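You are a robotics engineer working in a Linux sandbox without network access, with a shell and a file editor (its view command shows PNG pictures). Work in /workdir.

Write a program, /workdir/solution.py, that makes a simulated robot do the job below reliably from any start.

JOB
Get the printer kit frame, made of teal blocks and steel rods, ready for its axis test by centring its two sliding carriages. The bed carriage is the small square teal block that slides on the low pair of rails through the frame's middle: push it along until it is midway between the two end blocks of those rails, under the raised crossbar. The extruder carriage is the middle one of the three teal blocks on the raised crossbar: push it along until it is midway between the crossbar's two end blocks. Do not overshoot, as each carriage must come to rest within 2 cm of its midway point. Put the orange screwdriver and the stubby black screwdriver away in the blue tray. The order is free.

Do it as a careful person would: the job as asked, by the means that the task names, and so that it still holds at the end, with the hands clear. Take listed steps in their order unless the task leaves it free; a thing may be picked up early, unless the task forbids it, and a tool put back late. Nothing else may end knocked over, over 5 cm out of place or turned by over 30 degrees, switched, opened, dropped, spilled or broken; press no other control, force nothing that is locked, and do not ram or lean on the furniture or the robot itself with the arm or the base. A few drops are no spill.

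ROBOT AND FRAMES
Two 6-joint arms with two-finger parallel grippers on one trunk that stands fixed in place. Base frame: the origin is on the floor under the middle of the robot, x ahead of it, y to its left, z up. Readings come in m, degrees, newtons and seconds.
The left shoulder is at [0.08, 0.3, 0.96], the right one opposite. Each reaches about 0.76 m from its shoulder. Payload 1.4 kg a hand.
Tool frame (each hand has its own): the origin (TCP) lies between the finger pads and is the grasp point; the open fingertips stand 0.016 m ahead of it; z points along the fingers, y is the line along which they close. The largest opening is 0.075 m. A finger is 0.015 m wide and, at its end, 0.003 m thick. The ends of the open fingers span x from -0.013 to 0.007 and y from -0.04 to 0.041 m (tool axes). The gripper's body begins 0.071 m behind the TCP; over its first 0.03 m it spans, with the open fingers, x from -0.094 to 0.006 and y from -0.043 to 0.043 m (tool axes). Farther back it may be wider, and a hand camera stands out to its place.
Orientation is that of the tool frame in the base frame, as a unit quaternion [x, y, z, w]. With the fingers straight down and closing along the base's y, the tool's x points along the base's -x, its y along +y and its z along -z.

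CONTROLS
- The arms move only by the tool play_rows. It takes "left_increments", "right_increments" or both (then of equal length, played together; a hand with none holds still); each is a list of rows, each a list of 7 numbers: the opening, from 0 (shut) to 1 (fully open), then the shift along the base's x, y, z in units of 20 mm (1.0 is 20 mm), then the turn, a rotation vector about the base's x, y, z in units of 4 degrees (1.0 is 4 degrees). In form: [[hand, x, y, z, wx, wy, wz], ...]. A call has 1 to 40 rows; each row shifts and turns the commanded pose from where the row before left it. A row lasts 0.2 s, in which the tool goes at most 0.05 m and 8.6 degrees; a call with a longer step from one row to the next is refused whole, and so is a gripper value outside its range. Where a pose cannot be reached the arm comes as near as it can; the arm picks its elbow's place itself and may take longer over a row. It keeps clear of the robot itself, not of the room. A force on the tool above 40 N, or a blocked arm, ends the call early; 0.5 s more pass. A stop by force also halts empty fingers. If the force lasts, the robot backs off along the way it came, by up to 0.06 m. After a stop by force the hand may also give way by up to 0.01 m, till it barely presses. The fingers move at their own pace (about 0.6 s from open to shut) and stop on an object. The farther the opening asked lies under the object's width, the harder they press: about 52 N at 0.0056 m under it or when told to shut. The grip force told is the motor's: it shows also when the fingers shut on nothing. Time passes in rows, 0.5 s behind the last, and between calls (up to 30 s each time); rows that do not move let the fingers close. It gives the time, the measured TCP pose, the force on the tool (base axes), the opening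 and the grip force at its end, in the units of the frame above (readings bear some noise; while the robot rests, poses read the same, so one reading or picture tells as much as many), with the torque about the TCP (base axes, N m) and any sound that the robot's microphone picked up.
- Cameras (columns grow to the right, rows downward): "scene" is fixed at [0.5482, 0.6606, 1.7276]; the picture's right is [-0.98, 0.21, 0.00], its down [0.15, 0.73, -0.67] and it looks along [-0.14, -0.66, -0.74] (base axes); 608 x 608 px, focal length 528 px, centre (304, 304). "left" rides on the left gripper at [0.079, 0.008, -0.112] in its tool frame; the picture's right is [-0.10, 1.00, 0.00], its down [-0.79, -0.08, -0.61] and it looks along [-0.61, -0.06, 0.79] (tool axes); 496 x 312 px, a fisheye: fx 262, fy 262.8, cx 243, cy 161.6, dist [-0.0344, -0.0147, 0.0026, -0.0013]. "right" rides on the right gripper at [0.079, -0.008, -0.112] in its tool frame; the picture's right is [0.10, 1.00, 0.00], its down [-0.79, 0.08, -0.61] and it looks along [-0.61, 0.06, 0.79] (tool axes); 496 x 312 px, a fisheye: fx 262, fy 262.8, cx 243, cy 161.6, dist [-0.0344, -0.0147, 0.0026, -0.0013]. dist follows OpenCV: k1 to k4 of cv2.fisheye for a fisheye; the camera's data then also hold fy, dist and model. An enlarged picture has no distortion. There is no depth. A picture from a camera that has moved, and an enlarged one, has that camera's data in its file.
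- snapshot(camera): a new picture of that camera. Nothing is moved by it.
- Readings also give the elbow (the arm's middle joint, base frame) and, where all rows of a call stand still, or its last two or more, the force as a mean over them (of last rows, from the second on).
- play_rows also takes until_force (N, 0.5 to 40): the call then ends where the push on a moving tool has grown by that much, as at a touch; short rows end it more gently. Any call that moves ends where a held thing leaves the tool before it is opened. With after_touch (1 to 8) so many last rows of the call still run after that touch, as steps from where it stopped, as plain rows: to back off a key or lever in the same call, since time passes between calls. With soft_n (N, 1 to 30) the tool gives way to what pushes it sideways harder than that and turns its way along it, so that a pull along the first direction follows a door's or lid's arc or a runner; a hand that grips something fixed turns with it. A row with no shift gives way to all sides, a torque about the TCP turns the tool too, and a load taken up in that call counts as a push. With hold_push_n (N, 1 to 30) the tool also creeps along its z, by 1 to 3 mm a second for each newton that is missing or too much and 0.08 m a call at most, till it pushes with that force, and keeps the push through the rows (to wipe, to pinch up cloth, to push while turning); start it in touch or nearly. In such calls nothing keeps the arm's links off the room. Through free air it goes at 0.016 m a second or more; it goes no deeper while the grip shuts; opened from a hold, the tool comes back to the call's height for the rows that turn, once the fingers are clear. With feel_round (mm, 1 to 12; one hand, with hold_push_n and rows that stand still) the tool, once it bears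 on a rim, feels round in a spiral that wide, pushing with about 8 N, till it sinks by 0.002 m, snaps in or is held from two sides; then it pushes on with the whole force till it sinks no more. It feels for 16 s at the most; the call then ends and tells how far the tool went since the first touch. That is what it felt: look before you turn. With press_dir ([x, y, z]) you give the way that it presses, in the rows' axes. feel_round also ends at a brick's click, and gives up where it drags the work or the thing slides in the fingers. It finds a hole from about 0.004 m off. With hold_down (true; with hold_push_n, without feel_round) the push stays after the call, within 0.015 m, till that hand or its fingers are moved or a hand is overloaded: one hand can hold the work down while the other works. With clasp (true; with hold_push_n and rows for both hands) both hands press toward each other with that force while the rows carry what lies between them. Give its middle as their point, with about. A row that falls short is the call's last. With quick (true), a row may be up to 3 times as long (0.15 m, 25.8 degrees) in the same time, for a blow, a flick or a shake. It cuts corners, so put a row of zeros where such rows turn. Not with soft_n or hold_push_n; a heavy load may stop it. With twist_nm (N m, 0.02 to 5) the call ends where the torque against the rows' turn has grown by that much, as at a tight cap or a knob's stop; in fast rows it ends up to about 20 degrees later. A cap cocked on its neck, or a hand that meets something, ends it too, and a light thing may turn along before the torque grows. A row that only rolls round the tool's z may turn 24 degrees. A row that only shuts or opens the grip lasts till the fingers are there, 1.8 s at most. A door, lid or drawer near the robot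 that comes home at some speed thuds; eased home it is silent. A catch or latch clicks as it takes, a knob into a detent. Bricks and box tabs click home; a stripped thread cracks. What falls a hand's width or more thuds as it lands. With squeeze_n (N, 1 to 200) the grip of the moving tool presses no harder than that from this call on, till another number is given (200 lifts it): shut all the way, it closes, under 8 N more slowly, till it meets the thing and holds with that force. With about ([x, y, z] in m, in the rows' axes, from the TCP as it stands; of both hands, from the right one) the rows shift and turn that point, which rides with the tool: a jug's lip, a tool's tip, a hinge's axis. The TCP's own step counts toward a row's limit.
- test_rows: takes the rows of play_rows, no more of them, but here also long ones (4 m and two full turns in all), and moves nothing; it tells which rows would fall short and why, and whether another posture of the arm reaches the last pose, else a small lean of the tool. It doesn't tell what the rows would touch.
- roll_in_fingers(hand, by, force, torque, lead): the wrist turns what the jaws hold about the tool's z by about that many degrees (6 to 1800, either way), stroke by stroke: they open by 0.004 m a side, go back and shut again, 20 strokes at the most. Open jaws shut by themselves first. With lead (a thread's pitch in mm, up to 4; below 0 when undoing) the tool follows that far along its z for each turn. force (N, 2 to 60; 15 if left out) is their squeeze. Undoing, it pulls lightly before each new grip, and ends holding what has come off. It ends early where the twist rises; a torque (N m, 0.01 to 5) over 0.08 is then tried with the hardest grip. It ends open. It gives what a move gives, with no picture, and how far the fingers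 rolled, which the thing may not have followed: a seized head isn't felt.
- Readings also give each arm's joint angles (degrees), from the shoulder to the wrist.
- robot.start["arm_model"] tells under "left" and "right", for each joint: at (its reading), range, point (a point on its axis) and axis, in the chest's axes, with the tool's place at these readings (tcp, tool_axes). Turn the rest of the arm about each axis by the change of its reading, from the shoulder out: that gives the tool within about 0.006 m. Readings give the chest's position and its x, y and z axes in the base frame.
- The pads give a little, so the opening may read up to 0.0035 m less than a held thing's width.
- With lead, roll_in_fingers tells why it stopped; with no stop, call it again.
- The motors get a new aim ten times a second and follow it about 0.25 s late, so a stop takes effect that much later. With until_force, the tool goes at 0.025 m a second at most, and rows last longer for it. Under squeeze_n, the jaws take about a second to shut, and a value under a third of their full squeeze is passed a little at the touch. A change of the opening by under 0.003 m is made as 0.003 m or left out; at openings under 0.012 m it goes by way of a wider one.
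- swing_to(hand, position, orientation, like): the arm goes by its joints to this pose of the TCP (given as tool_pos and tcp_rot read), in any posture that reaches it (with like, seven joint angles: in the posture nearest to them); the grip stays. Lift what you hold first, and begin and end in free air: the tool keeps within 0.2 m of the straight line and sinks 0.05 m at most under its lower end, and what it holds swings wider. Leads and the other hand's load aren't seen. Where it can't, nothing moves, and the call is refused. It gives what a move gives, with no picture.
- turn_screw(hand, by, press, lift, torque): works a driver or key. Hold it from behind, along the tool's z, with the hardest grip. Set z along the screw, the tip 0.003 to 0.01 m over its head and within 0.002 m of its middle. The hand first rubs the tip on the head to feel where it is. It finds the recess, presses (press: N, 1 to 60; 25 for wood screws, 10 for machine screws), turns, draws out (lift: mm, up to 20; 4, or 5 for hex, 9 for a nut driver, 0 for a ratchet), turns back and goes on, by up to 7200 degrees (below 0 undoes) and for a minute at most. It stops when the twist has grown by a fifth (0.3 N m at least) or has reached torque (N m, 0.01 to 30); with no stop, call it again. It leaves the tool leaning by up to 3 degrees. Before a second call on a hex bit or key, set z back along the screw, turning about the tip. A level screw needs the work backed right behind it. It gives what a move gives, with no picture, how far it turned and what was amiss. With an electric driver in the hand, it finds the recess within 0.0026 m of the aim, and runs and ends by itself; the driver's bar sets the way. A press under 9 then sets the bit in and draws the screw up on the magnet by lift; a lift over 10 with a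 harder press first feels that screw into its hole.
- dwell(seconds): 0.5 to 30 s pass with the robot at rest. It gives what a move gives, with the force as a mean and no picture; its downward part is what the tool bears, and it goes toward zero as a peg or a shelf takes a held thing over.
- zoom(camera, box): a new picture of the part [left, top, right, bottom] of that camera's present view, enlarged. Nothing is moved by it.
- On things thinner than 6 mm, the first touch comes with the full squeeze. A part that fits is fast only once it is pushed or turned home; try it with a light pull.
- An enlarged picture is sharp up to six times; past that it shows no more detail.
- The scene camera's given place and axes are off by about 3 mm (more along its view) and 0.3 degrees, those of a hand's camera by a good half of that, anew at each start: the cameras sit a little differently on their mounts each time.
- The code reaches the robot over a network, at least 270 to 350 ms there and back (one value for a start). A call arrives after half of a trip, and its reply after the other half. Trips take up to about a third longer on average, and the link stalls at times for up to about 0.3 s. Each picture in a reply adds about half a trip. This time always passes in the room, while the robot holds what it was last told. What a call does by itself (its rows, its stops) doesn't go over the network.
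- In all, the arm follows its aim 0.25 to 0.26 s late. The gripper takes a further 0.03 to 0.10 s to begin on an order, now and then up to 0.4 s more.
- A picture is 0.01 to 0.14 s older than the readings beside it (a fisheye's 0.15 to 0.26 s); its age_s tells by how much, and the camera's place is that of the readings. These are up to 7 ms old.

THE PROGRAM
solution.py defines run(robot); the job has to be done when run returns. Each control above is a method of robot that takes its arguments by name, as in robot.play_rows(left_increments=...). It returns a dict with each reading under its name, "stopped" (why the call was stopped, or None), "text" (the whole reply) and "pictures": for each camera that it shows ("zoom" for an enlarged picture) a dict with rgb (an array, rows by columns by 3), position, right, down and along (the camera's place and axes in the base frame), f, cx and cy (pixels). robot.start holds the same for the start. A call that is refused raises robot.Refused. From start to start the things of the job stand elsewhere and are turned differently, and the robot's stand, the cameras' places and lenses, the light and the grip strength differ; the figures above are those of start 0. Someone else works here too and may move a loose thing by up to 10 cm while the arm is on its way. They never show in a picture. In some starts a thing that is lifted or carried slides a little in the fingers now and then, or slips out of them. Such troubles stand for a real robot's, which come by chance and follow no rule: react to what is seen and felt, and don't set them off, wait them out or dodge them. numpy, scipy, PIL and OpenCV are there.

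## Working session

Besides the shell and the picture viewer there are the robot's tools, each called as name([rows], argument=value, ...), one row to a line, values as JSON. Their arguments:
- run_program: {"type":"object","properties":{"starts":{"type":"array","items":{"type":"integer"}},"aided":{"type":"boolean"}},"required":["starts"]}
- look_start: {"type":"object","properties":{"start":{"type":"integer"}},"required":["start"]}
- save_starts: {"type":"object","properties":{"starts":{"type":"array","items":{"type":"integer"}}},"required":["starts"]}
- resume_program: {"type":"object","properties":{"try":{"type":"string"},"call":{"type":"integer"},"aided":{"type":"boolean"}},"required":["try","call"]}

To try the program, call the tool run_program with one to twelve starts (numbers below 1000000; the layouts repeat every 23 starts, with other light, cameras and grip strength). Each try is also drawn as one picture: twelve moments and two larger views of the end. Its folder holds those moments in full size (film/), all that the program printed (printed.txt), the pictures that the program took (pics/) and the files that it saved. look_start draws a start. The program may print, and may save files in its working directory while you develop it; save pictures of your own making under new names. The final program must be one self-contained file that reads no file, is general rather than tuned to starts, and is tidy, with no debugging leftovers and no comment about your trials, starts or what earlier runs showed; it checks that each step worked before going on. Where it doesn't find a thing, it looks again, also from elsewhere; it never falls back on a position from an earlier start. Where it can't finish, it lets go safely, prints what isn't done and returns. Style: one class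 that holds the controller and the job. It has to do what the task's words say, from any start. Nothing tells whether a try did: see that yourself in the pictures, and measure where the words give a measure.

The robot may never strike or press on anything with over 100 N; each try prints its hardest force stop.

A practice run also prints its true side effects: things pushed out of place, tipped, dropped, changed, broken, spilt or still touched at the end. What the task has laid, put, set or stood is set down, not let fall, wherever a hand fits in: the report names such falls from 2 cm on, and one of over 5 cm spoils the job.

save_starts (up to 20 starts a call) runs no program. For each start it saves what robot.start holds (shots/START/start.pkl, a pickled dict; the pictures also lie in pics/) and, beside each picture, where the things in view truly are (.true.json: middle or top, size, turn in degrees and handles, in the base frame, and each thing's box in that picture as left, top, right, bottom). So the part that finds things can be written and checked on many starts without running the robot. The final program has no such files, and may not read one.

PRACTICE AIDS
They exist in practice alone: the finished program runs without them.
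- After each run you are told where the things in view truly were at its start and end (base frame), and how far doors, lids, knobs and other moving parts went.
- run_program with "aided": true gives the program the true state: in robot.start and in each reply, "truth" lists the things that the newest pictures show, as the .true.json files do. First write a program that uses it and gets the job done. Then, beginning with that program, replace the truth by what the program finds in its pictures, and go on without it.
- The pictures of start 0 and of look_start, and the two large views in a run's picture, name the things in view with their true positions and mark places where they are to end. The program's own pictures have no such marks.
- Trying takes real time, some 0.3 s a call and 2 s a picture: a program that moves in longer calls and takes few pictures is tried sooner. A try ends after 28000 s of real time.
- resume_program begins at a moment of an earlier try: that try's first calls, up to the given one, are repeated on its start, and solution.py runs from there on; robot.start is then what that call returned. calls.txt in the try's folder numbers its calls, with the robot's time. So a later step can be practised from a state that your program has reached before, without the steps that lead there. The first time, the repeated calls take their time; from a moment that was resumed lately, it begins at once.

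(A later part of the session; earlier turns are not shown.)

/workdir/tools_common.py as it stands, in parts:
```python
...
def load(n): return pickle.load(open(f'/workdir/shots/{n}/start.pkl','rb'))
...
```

View /tmp/g0.png

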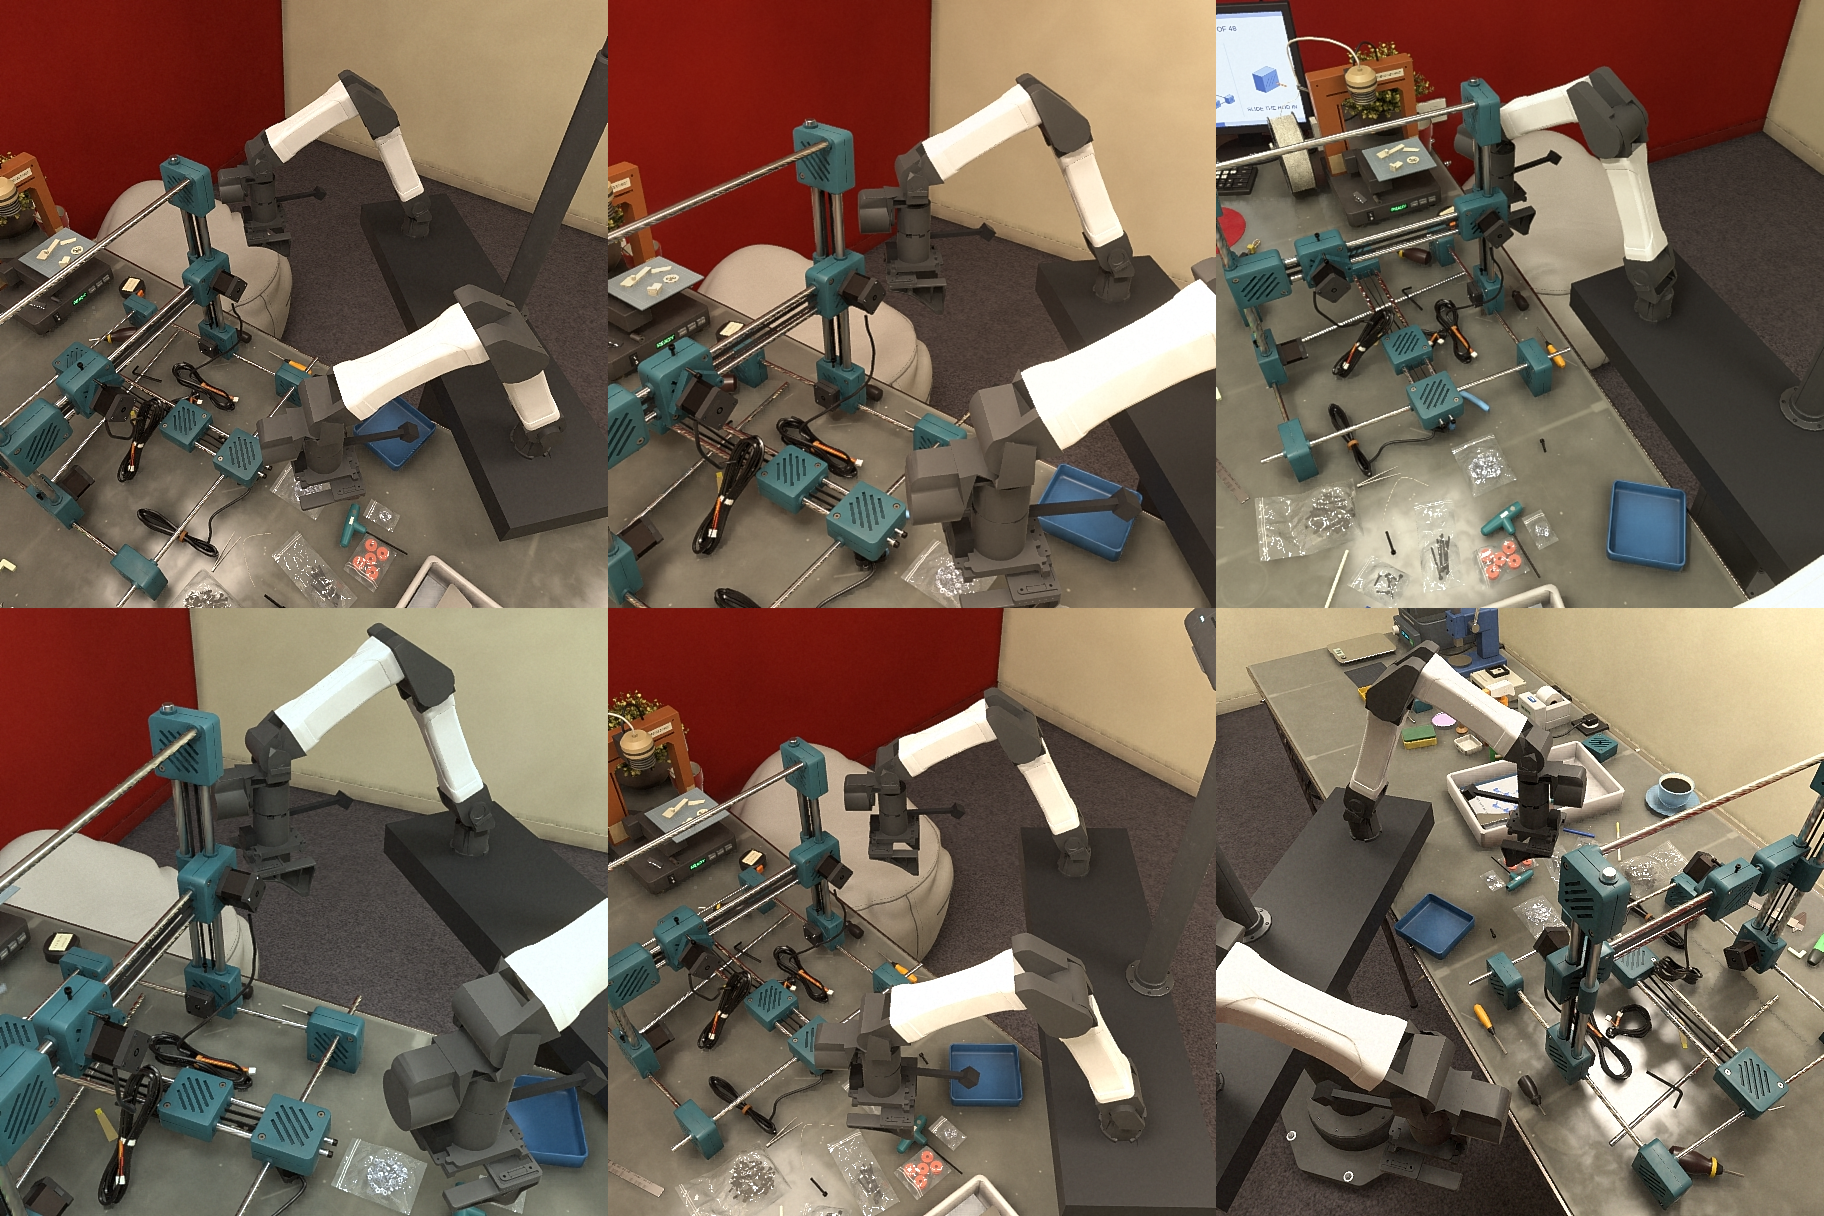

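View /tmp/g1.png

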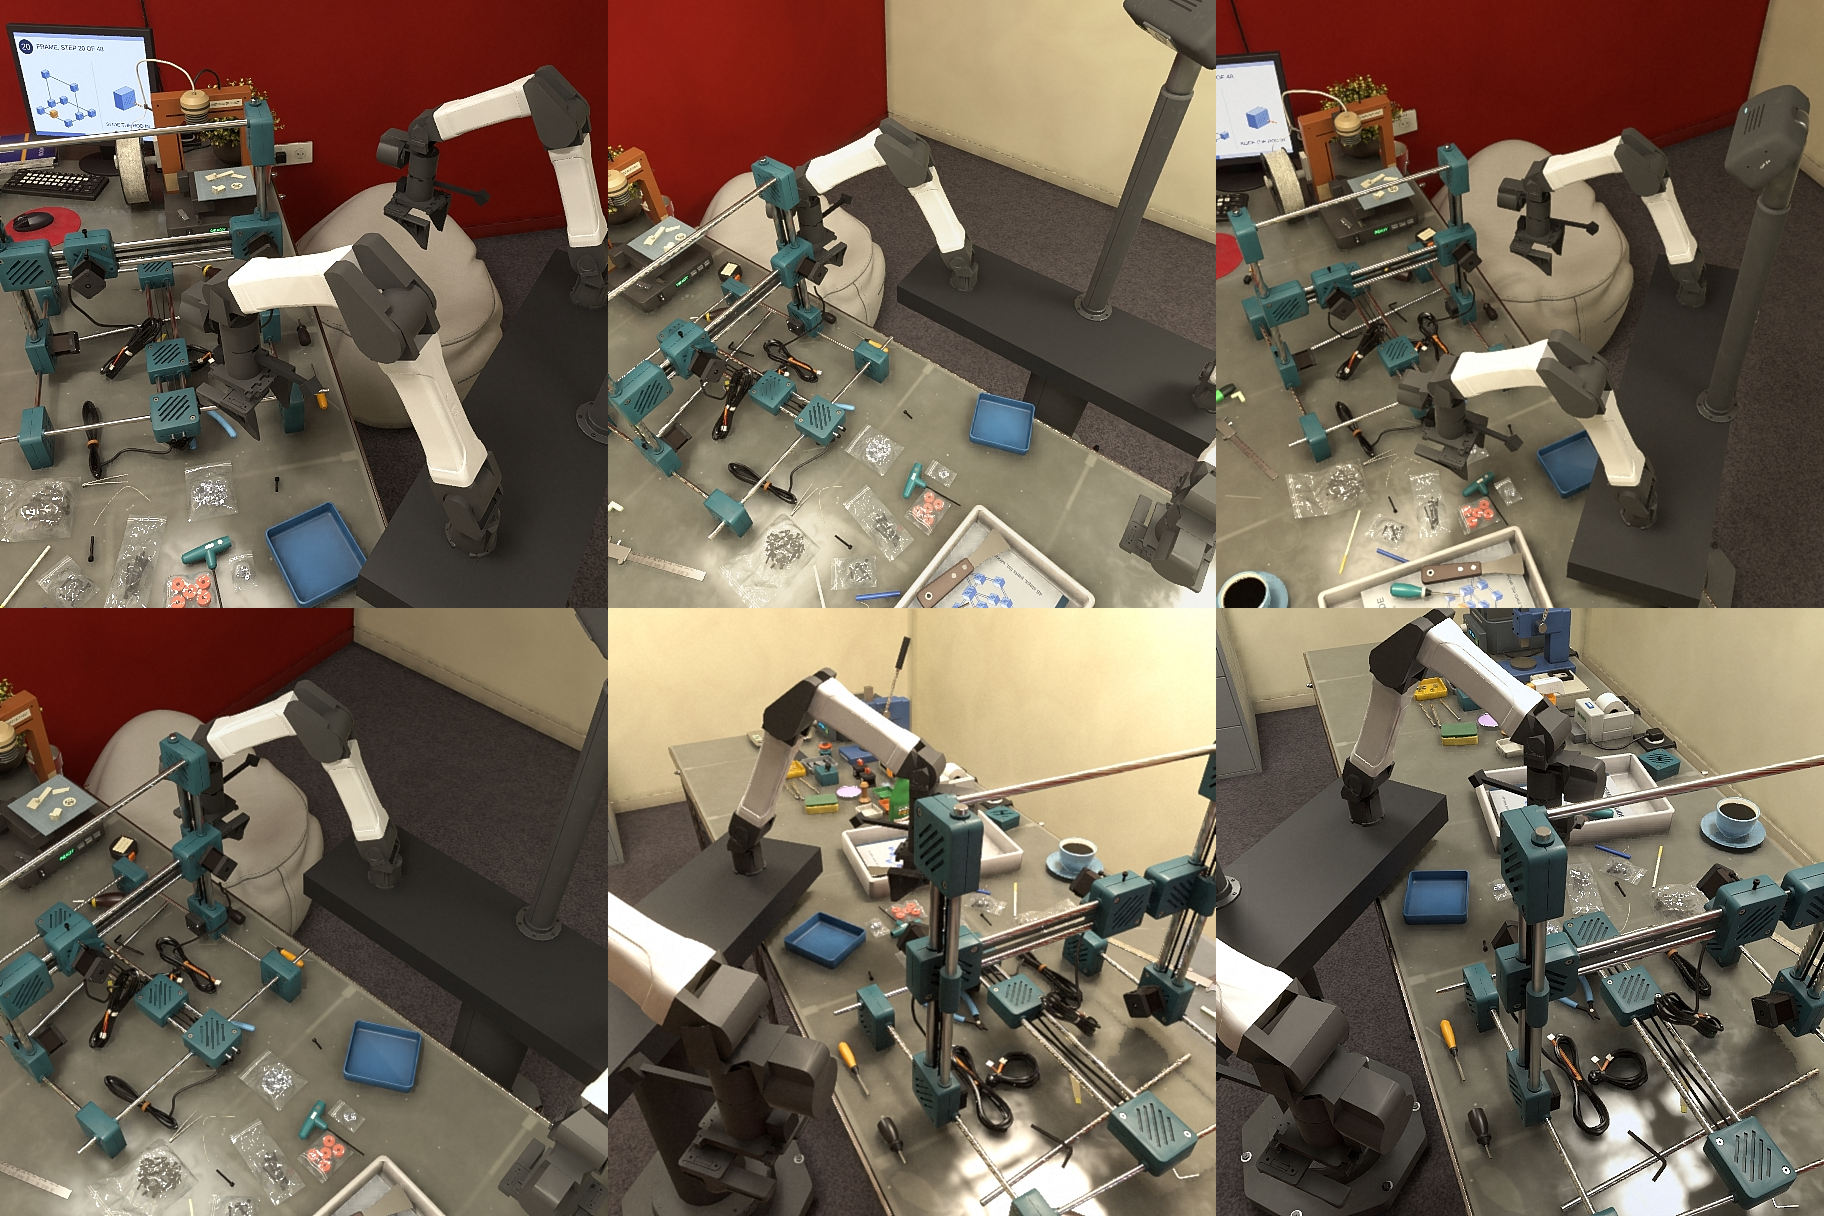

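View /tmp/g2.png

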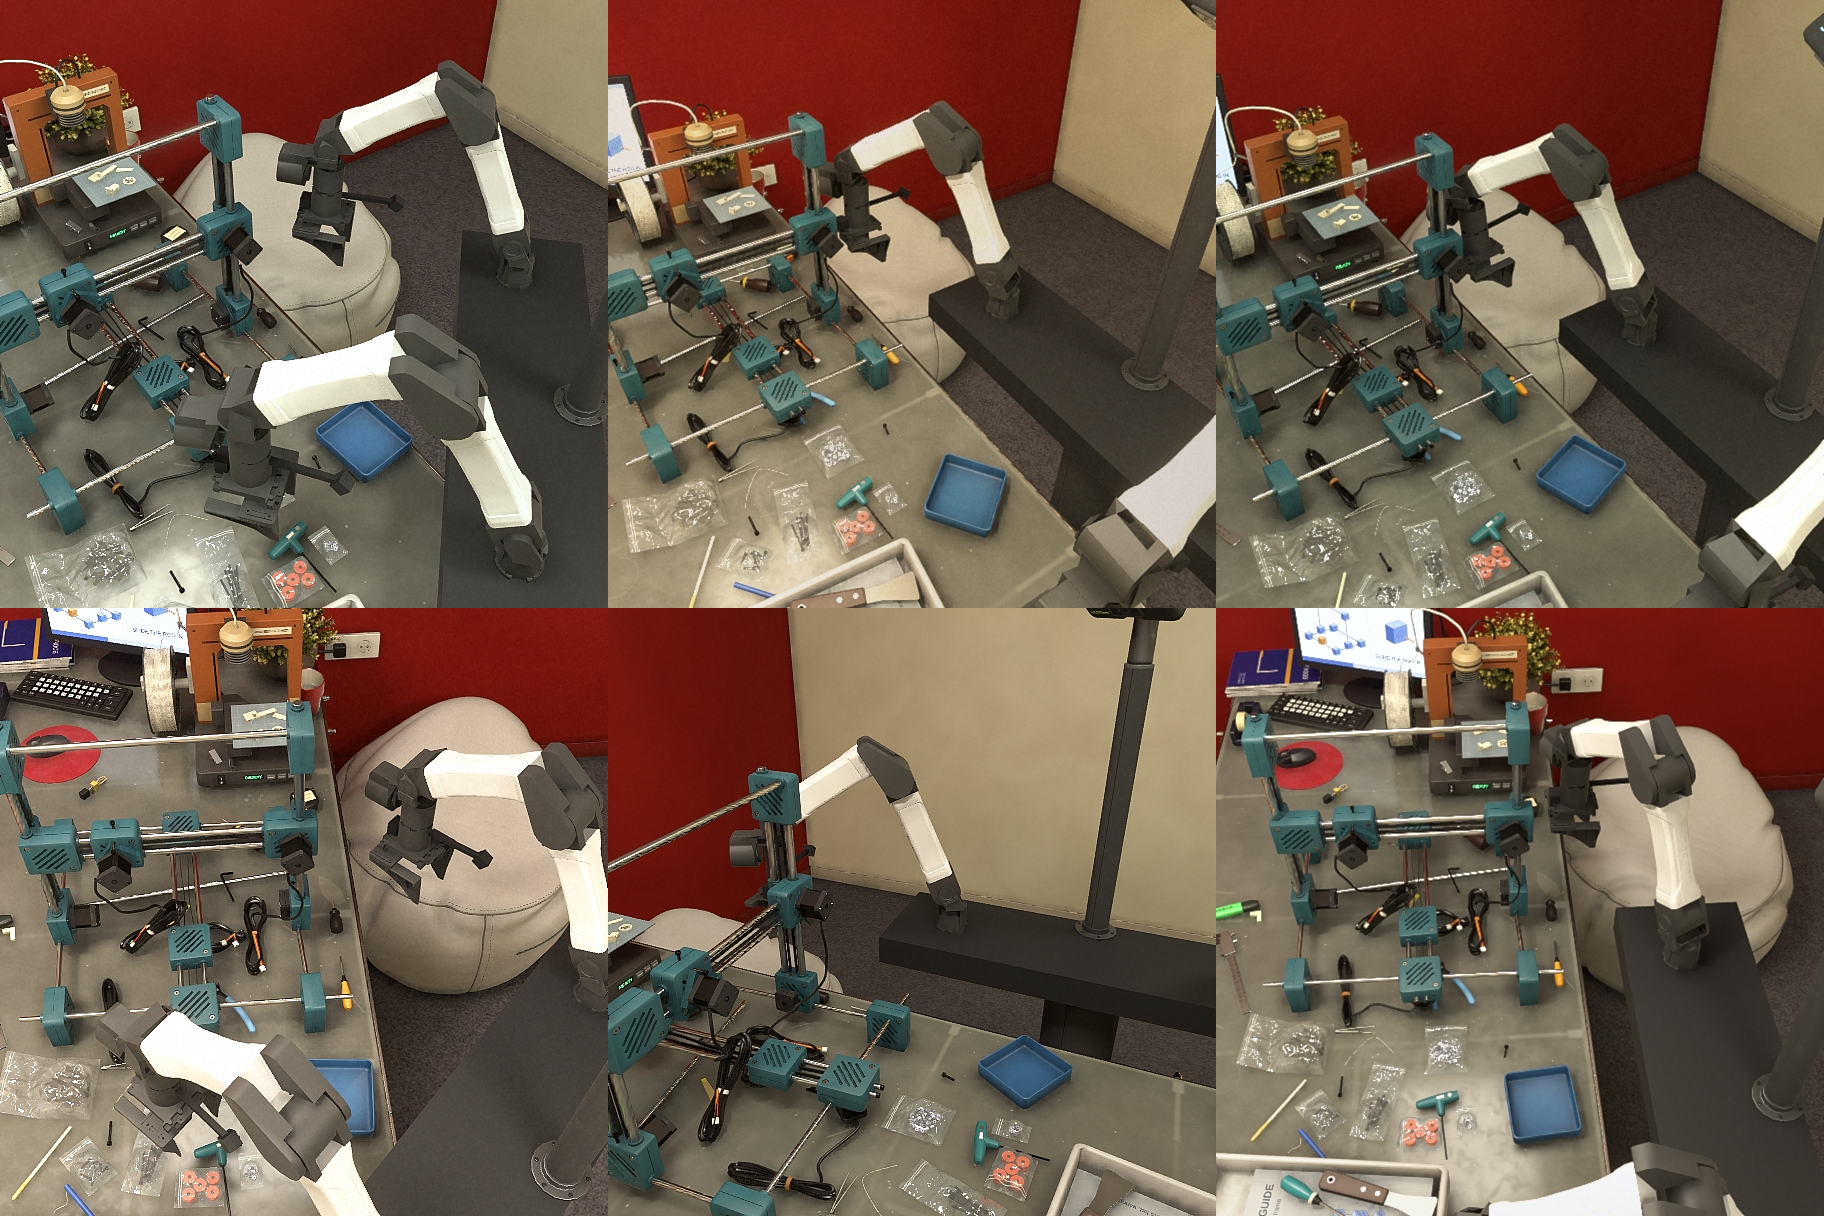

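View /tmp/g3.png

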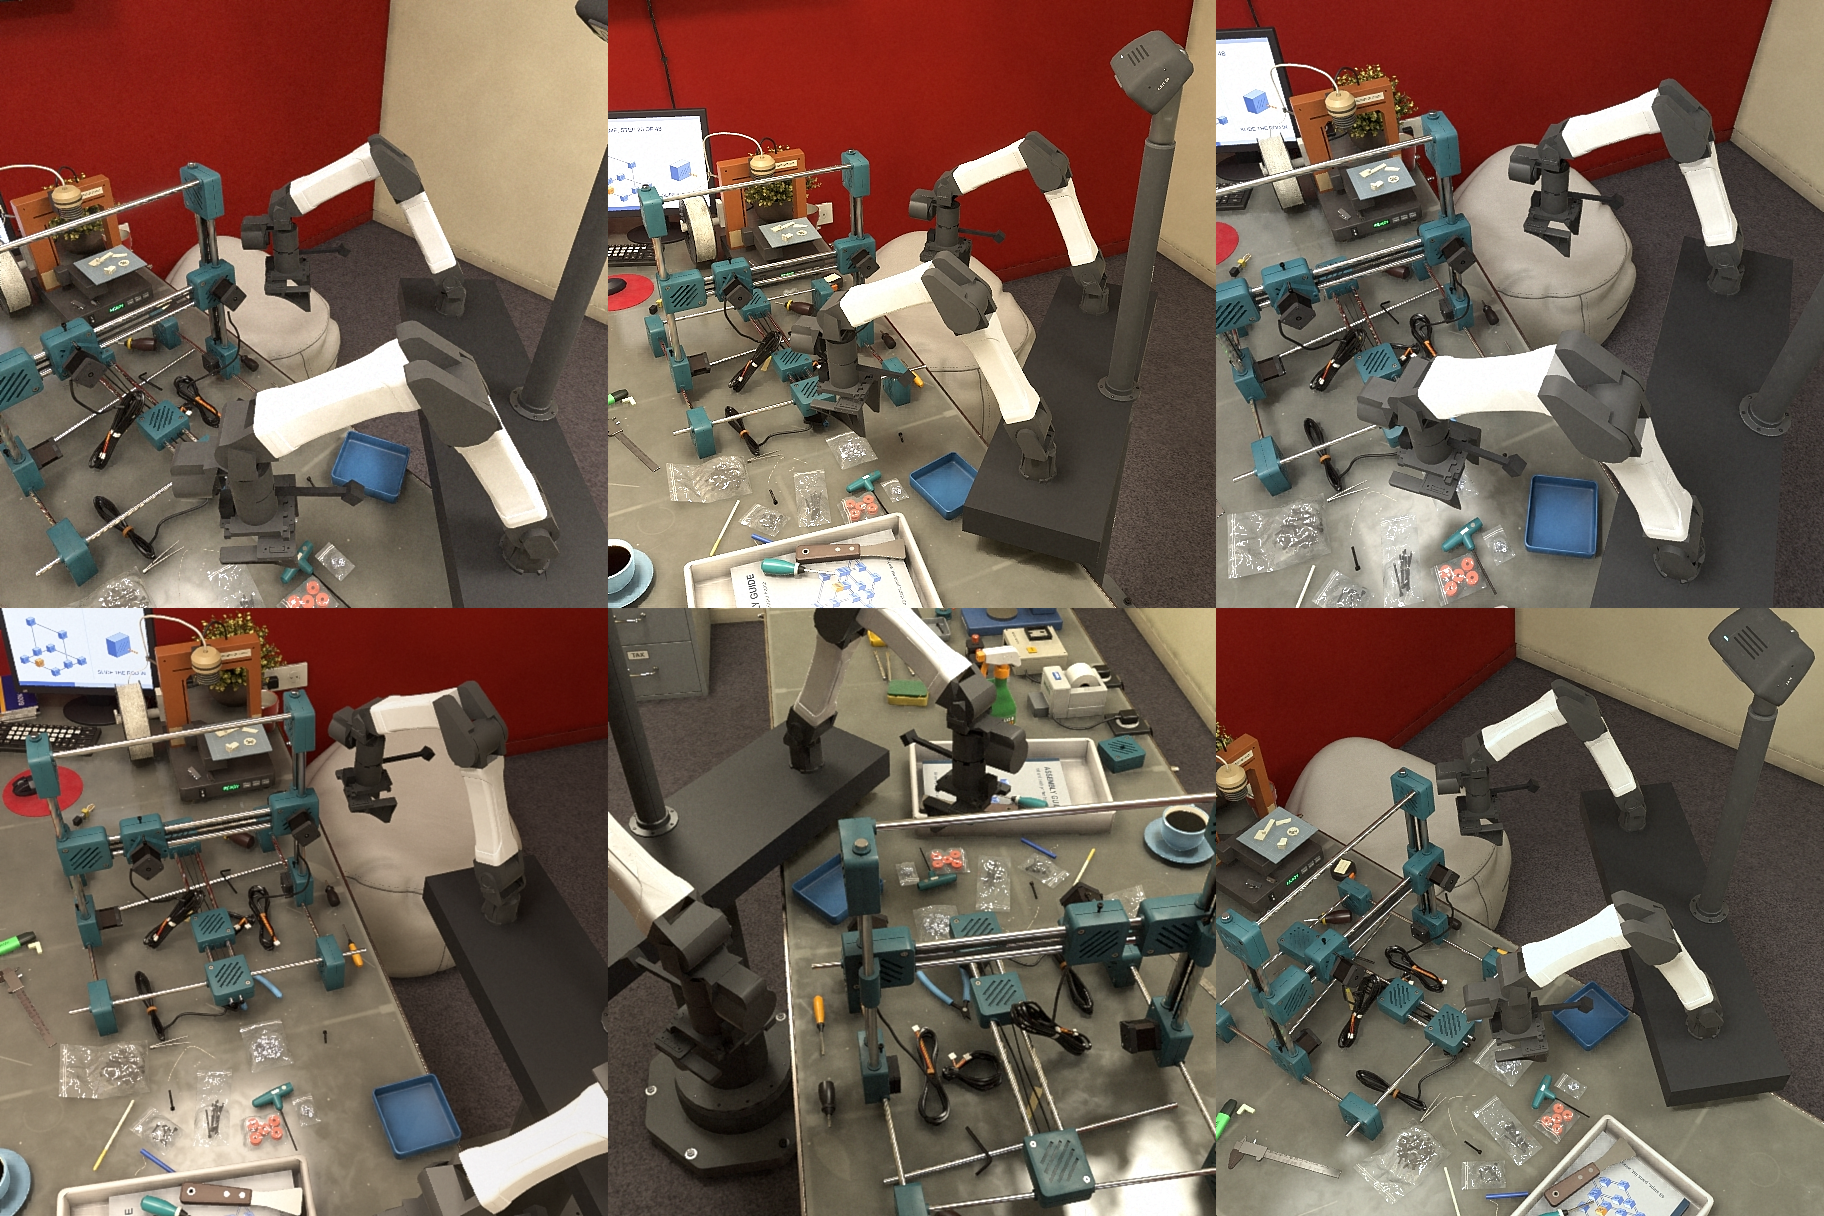

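```bash
cd /workdir; cat > solution.py <<'E'
import pickle, time
def run(robot):
    out=[]
    for l in (0,152,304):
        for t in (76,304):
            t0=time.time()
            r=robot.zoom(camera="scene", box=[l,t,l+304,t+304])
            out.append(r["pictures"]["zoom"])
            print(r["text"][:600] if not out[1:] else r.get("clock"), r["pictures"]["zoom"]["rgb"].shape, time.time()-t0)
    pickle.dump(out,open("zooms.pkl","wb"))
E
```

```text
(no output)
```

run_program(starts=[17,22,16])

```text
start 17: the program ran to its end; ended at 3 s after 6 calls; force stops 0; side effects: none; picture: runs/003_start17/film.png
truly, at the start (base frame, m): black stubby screwdriver middle [0.28, -0.539, 0.753], turned -90.0 degrees; finished parts tray middle [0.337, -0.069, 0.754], turned 95.0 degrees; orange screwdriver middle [0.28, -0.389, 0.748], turned -90.0 degrees; bed carriage middle [0.555, -0.439, 0.824], slid to -0.075 (shut -0.125, open 0.12); extruder carriage middle [0.652, -0.494, 1.031], slid to 0.1 (shut -0.085, open 0.115); gantry motor lead middle [0.386, -0.479, 0.867]; tape lock middle [0.315, -0.821, 0.754], slid to 0.0 (shut 0.0, open 0.007); tape measure middle [0.311, -0.854, 0.754], turned -162.0 degrees; tape hook middle [0.305, -0.876, 0.754], slid to -0.0 (shut 0.0, open 0.5); maroon nut driver middle [0.45, -0.772, 0.758], turned -46.0 degrees; gantry cable bundle middle [0.439, -0.507, 0.75], turned -94.0 degrees; plate cleaner spray trigger middle [0.7, 0.36, 0.92], turned to -0.0 degrees (shut 0.0, open 20.0); large hex key middle [0.477, -0.638, 0.743], turned -70.0 degrees; sponge middle [0.565, 0.565, 0.756]; feed key middle [0.332, -0.921, 0.771], slid to -0.0 (shut 0.0, open 0.002); guide book cover middle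 [0.687, 0.148, 0.767], turned to -0.0 degrees (shut 0.0, open 175.0)
truly, at the end (base frame, m): black stubby screwdriver middle [0.28, -0.539, 0.753], turned -90.0 degrees; finished parts tray middle [0.337, -0.069, 0.754], turned 95.0 degrees; orange screwdriver middle [0.28, -0.389, 0.748], turned -90.0 degrees; bed carriage middle [0.555, -0.439, 0.824], slid to -0.075 (shut -0.125, open 0.12); extruder carriage middle [0.652, -0.494, 1.031], slid to 0.1 (shut -0.085, open 0.115); gantry motor lead middle [0.386, -0.479, 0.867]; tape lock middle [0.315, -0.821, 0.754], slid to 0.0 (shut 0.0, open 0.007); tape measure middle [0.311, -0.854, 0.754], turned -162.0 degrees; tape hook middle [0.305, -0.876, 0.754], slid to -0.0 (shut 0.0, open 0.5); maroon nut driver middle [0.45, -0.772, 0.758], turned -46.0 degrees; gantry cable bundle middle [0.439, -0.507, 0.75], turned -94.0 degrees; plate cleaner spray trigger middle [0.7, 0.36, 0.92], turned to -0.0 degrees (shut 0.0, open 20.0); large hex key middle [0.477, -0.638, 0.743], turned -70.0 degrees; sponge middle [0.565, 0.565, 0.756]; feed key middle [0.332, -0.921, 0.771], slid to -0.0 (shut 0.0, open 0.002); guide book cover middle [0.687, 0.148, 0.767], turned to -0.0 degrees (shut 0.0, open 175.0)
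truly, parts that move: bed carriage slides from -125 (shut) to 120 (open) mm: -75 at the start, -75 to -75 on the way, -75 at the end; extruder carriage slides from -85 (shut) to 115 (open) mm: 100 at the start, 100 to 100 on the way, 100 at the end; tape lock slides from 0 (shut) to 7 (open) mm: 0 at the start, 0 to 0 on the way, 0 at the end; tape hook slides from 0 (shut) to 500 (open) mm: -0 at the start, -0 to -0 on the way, -0 at the end; plate cleaner spray trigger turns from 0 (shut) to 20 (open) degrees: -0 at the start, -0 to -0 on the way, -0 at the end; feed key slides from 0 (shut) to 2 (open) mm: -0 at the start, -0 to -0 on the way, -0 at the end; guide book cover turns from 0 (shut) to 175 (open) degrees: -0 at the start, -0 to -0 on the way, -0 at the end
2.00 times; it has an f, cx and cy of its own (608, 608, 3) 1.8816847801208496
None (608, 608, 3) 1.4802727699279785
None (608, 608, 3) 1.1366033554077148
None (608, 608, 3) 1.0747883319854736
None (608, 608, 3) 1.0607388019561768
None (608, 608, 3) 1.1297516822814941

start 22: the program ran to its end; ended at 3 s after 6 calls; force stops 0; side effects: none; picture: runs/003_start22/film.png
truly, at the start (base frame, m): black stubby screwdriver middle [0.544, -0.218, 0.753], turned -45.0 degrees; finished parts tray middle [0.262, 0.142, 0.754], turned -97.0 degrees; orange screwdriver middle [0.438, -0.113, 0.748], turned -45.0 degrees; bed carriage middle [0.667, 0.047, 0.824], slid to -0.075 (shut -0.125, open 0.12); extruder carriage middle [0.775, 0.076, 1.031], slid to 0.1 (shut -0.085, open 0.115); teal hex driver middle [0.356, 0.295, 0.747], turned -122.0 degrees; orange pulley bag middle [0.377, 0.333, 0.751], turned -44.0 degrees; spare nut bag middle [0.335, 0.261, 0.749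], turned -45.0 degrees; long screw bag middle [0.48, 0.337, 0.75], turned -45.0 degrees; steel nut bag middle [0.466, 0.18, 0.752], turned -45.0 degrees; inner tension screw middle [0.527, 0.161, 0.821], turned to 0.0 degrees (shut 0.0, open 1080.0); inner tension plunger middle [0.532, 0.156, 0.821], slid to 0.0 (shut 0.0, open 0.002); print spatula middle [0.34, 0.463, 0.776], turned -155.0 degrees; long black screw middle [0.553, 0.363, 0.743], turned -46.0 degrees; motor screw bag middle [0.54, 0.423, 0.75], turned -45.0 degrees; filament offcut middle [0.569, 0.279, 0.741], turned -45.0 degrees
truly, at the end (base frame, m): black stubby screwdriver middle [0.544, -0.218, 0.753], turned -45.0 degrees; finished parts tray middle [0.262, 0.142, 0.754], turned -97.0 degrees; orange screwdriver middle [0.438, -0.113, 0.748], turned -45.0 degrees; bed carriage middle [0.667, 0.047, 0.824], slid to -0.075 (shut -0.125, open 0.12); extruder carriage middle [0.775, 0.076, 1.031], slid to 0.1 (shut -0.085, open 0.115); teal hex driver middle [0.356, 0.295, 0.747], turned -122.0 degrees; orange pulley bag middle [0.377, 0.333, 0.751], turned -44.0 degrees; spare nut bag middle [0.335, 0.261, 0.749], turned -45.0 degrees; long screw bag middle [0.48, 0.337, 0.75], turned -45.0 degrees; steel nut bag middle [0.466, 0.18, 0.752], turned -45.0 degrees; inner tension screw middle [0.527, 0.161, 0.821], turned to 0.0 degrees (shut 0.0, open 1080.0); inner tension plunger middle [0.532, 0.156, 0.821], slid to 0.0 (shut 0.0, open 0.002); print spatula middle [0.34, 0.463, 0.776], turned -155.0 degrees; long black screw middle [0.553, 0.363, 0.743], turned -46.0 degrees; motor screw bag middle [0.54, 0.423, 0.75], turned -45.0 degrees; filament offcut middle [0.569, 0.279, 0.741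], turned -45.0 degrees
truly, parts that move: bed carriage slides from -125 (shut) to 120 (open) mm: -75 at the start, -75 to -75 on the way, -75 at the end; extruder carriage slides from -85 (shut) to 115 (open) mm: 100 at the start, 100 to 100 on the way, 100 at the end; inner tension screw turns from 0 (shut) to 1080 (open) degrees: 0 at the start, 0 to 0 on the way, 0 at the end; inner tension plunger slides from 0 (shut) to 2 (open) mm: 0 at the start, 0 to 0 on the way, 0 at the end
2.00 times; it has an f, cx and cy of its own (608, 608, 3) 1.572052240371704
None (608, 608, 3) 1.1995790004730225
None (608, 608, 3) 1.4549481868743896
None (608, 608, 3) 1.3972477912902832
None (608, 608, 3) 1.411391258239746
None (608, 608, 3) 1.3452839851379395

start 16: the program ran to its end; ended at 3 s after 6 calls; force stops 0; side effects: none; picture: runs/003_start16/film.png
truly, at the start (base frame, m): black stubby screwdriver middle [0.28, -0.539, 0.753], turned -90.0 degrees; finished parts tray middle [0.337, -0.062, 0.754], turned -29.0 degrees; orange screwdriver middle [0.28, -0.389, 0.748], turned -90.0 degrees; bed carriage middle [0.555, -0.439, 0.824], slid to -0.075 (shut -0.125, open 0.12); extruder carriage middle [0.652, -0.494, 1.031], slid to 0.1 (shut -0.085, open 0.115); gantry motor lead middle [0.386, -0.479, 0.867]; tape lock middle [0.315, -0.821, 0.754], slid to 0.0 (shut 0.0, open 0.007); tape measure middle [0.311, -0.854, 0.754], turned -162.0 degrees; gantry cable bundle middle [0.439, -0.507, 0.75], turned -94.0 degrees; tape hook middle [0.305, -0.876, 0.754], slid to -0.0 (shut 0.0, open 0.5); maroon nut driver middle [0.45, -0.772, 0.758], turned -46.0 degrees; plate cleaner spray trigger middle [0.7, 0.36, 0.92], turned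 to -0.0 degrees (shut 0.0, open 20.0); large hex key middle [0.477, -0.638, 0.743], turned -70.0 degrees; sponge middle [0.565, 0.565, 0.756]; feed key middle [0.332, -0.921, 0.771], slid to -0.0 (shut 0.0, open 0.002); guide book cover middle [0.687, 0.148, 0.767], turned to -0.0 degrees (shut 0.0, open 175.0)
truly, at the end (base frame, m): black stubby screwdriver middle [0.28, -0.539, 0.753], turned -90.0 degrees; finished parts tray middle [0.337, -0.062, 0.754], turned -29.0 degrees; orange screwdriver middle [0.28, -0.389, 0.748], turned -90.0 degrees; bed carriage middle [0.555, -0.439, 0.824], slid to -0.075 (shut -0.125, open 0.12); extruder carriage middle [0.652, -0.494, 1.031], slid to 0.1 (shut -0.085, open 0.115); gantry motor lead middle [0.386, -0.479, 0.867]; tape lock middle [0.315, -0.821, 0.754], slid to 0.0 (shut 0.0, open 0.007); tape measure middle [0.311, -0.854, 0.754], turned -162.0 degrees; gantry cable bundle middle [0.439, -0.507, 0.75], turned -94.0 degrees; tape hook middle [0.305, -0.876, 0.754], slid to -0.0 (shut 0.0, open 0.5); maroon nut driver middle [0.45, -0.772, 0.758], turned -46.0 degrees; plate cleaner spray trigger middle [0.7, 0.36, 0.92], turned to -0.0 degrees (shut 0.0, open 20.0); large hex key middle [0.477, -0.638, 0.743], turned -70.0 degrees; sponge middle [0.565, 0.565, 0.756]; feed key middle [0.332, -0.921, 0.771], slid to -0.0 (shut 0.0, open 0.002); guide book cover middle [0.687, 0.148, 0.767], turned to -0.0 degrees (shut 0.0, open 175.0)
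truly, parts that move: bed carriage slides from -125 (shut) to 120 (open) mm: -75 at the start, -75 to -75 on the way, -75 at the end; extruder carriage slides from -85 (shut) to 115 (open) mm: 100 at the start, 100 to 100 on the way, 100 at the end; tape lock slides from 0 (shut) to 7 (open) mm: 0 at the start, 0 to 0 on the way, 0 at the end; tape hook slides from 0 (shut) to 500 (open) mm: -0 at the start, -0 to -0 on the way, -0 at the end; plate cleaner spray trigger turns from 0 (shut) to 20 (open) degrees: -0 at the start, -0 to -0 on the way, -0 at the end; feed key slides from 0 (shut) to 2 (open) mm: -0 at the start, -0 to -0 on the way, -0 at the end; guide book cover turns from 0 (shut) to 175 (open) degrees: -0 at the start, -0 to -0 on the way, -0 at the end
2.00 times; it has an f, cx and cy of its own (608, 608, 3) 1.547736644744873
None (608, 608, 3) 1.4285717010498047
None (608, 608, 3) 1.0548105239868164
None (608, 608, 3) 1.3612985610961914
None (608, 608, 3) 1.0211312770843506
None (608, 608, 3) 1.1673505306243896
```

```bash
cd /workdir; ls runs/003_start17 runs/003_start17/*/; cat runs/003_start17/calls.txt; cat runs/003_start17/printed.txt | head -5; python3 -c "
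import pickle,numpy as np,cv2
for n in (17,22,16):
    z=pickle.load(open(f'runs/003_start{n}/zooms.pkl','rb'))
    print({k:v for k,v in z[0].items() if k!='rgb'})
    print({k:v for k,v in z[3].items() if k!='rgb'})
"
```

```text
runs/003_start17:
calls.txt
film
film.png
pics
printed.txt
solution.py
zooms.pkl

runs/003_start17/film/:
00_0s.png
01_0s.png
02_0s.png
03_0s.png
04_0s.png
05_0s.png
06_3s.png
07_3s.png
08_3s.png
09_3s.png
10_3s.png
11_3s.png

runs/003_start17/pics/:
000_left.json
000_left.png
000_right.json
000_right.png
000_scene.json
000_scene.png
001_zoom.json
001_zoom.png
002_zoom.json
002_zoom.png
003_zoom.json
003_zoom.png
004_zoom.json
004_zoom.png
005_zoom.json
005_zoom.png
006_zoom.json
006_zoom.png
1 0.2 s zoom
2 0.6 s zoom
3 1.1 s zoom
4 1.5 s zoom
5 1.9 s zoom
6 2.4 s zoom
2.00 times; it has an f, cx and cy of its own (608, 608, 3) 1.8816847801208496
None (608, 608, 3) 1.4802727699279785
None (608, 608, 3) 1.1366033554077148
None (608, 608, 3) 1.0747883319854736
None (608, 608, 3) 1.0607388019561768
{'position': array([0.419 , 0.6497, 2.0926]), 'right': array([-0.9982,  0.06  ,  0.    ]), 'down': array([ 0.0448,  0.7459, -0.6646]), 'along': array([-0.0399, -0.6634, -0.7472]), 'f': 1670.5, 'cx': 608.0, 'cy': 456.0, 'age_s': 0.111}
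{'position': array([0.419 , 0.6497, 2.0926]), 'right': array([-0.9982,  0.06  ,  0.    ]), 'down': array([ 0.0448,  0.7459, -0.6646]), 'along': array([-0.0399, -0.6634, -0.7472]), 'f': 1670.5, 'cx': 304.0, 'cy': 0.0, 'age_s': 0.072}
{'position': array([ 1.0284, -0.6743,  1.8367]), 'right': array([0.807 , 0.5906, 0.    ]), 'down': array([ 0.422 , -0.5767, -0.6995]), 'along': array([-0.4131,  0.5645, -0.7146]), 'f': 1670.5, 'cx': 608.0, 'cy': 456.0, 'age_s': 0.053}
{'position': array([ 1.0284, -0.6743,  1.8367]), 'right': array([0.807 , 0.5906, 0.    ]), 'down': array([ 0.422 , -0.5767, -0.6995]), 'along': array([-0.4131,  0.5645, -0.7146]), 'f': 1670.5, 'cx': 304.0, 'cy': 0.0, 'age_s': 0.102}
{'position': array([1.1913, 0.0671, 1.5292]), 'right': array([-0.374 ,  0.9274,  0.    ]), 'down': array([ 0.4392,  0.1771, -0.8808]), 'along': array([-0.8169, -0.3294, -0.4736]), 'f': 1217.5, 'cx': 608.0, 'cy': 456.0, 'age_s': 0.08}
{'position': array([1.1913, 0.0671, 1.5292]), 'right': array([-0.374 ,  0.9274,  0.    ]), 'down': array([ 0.4392,  0.1771, -0.8808]), 'along': array([-0.8169, -0.3294, -0.4736]), 'f': 1217.5, 'cx': 304.0, 'cy': 0.0, 'age_s': 0.08}
```

```bash
cd /workdir; python3 -c "
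import pickle,numpy as np,cv2
for n in (17,22,16):
    z=pickle.load(open(f'runs/003_start{n}/zooms.pkl','rb'))
    big=np.zeros((1216,1216,3),np.uint8)
    for p in z:
        x=int(608-p['cx']); y=int(608-p['cy'])
        big[y:y+608,x:x+608]=p['rgb']
    q=dict(z[0]); q['cx']=q['cy']=608.; q['rgb']=big
    pickle.dump(q,open(f'/workdir/big{n}.pkl','wb'))
    cv2.imwrite(f'/tmp/big{n}.png',big[...,::-1])
b=cv2.imread('/tmp/big17.png')[150:950,0:800]; cv2.imwrite('/tmp/a.png',cv2.resize(b,None,fx=1.5,fy=1.5,interpolation=cv2.INTER_CUBIC))
"
```

```text
(no output)
```

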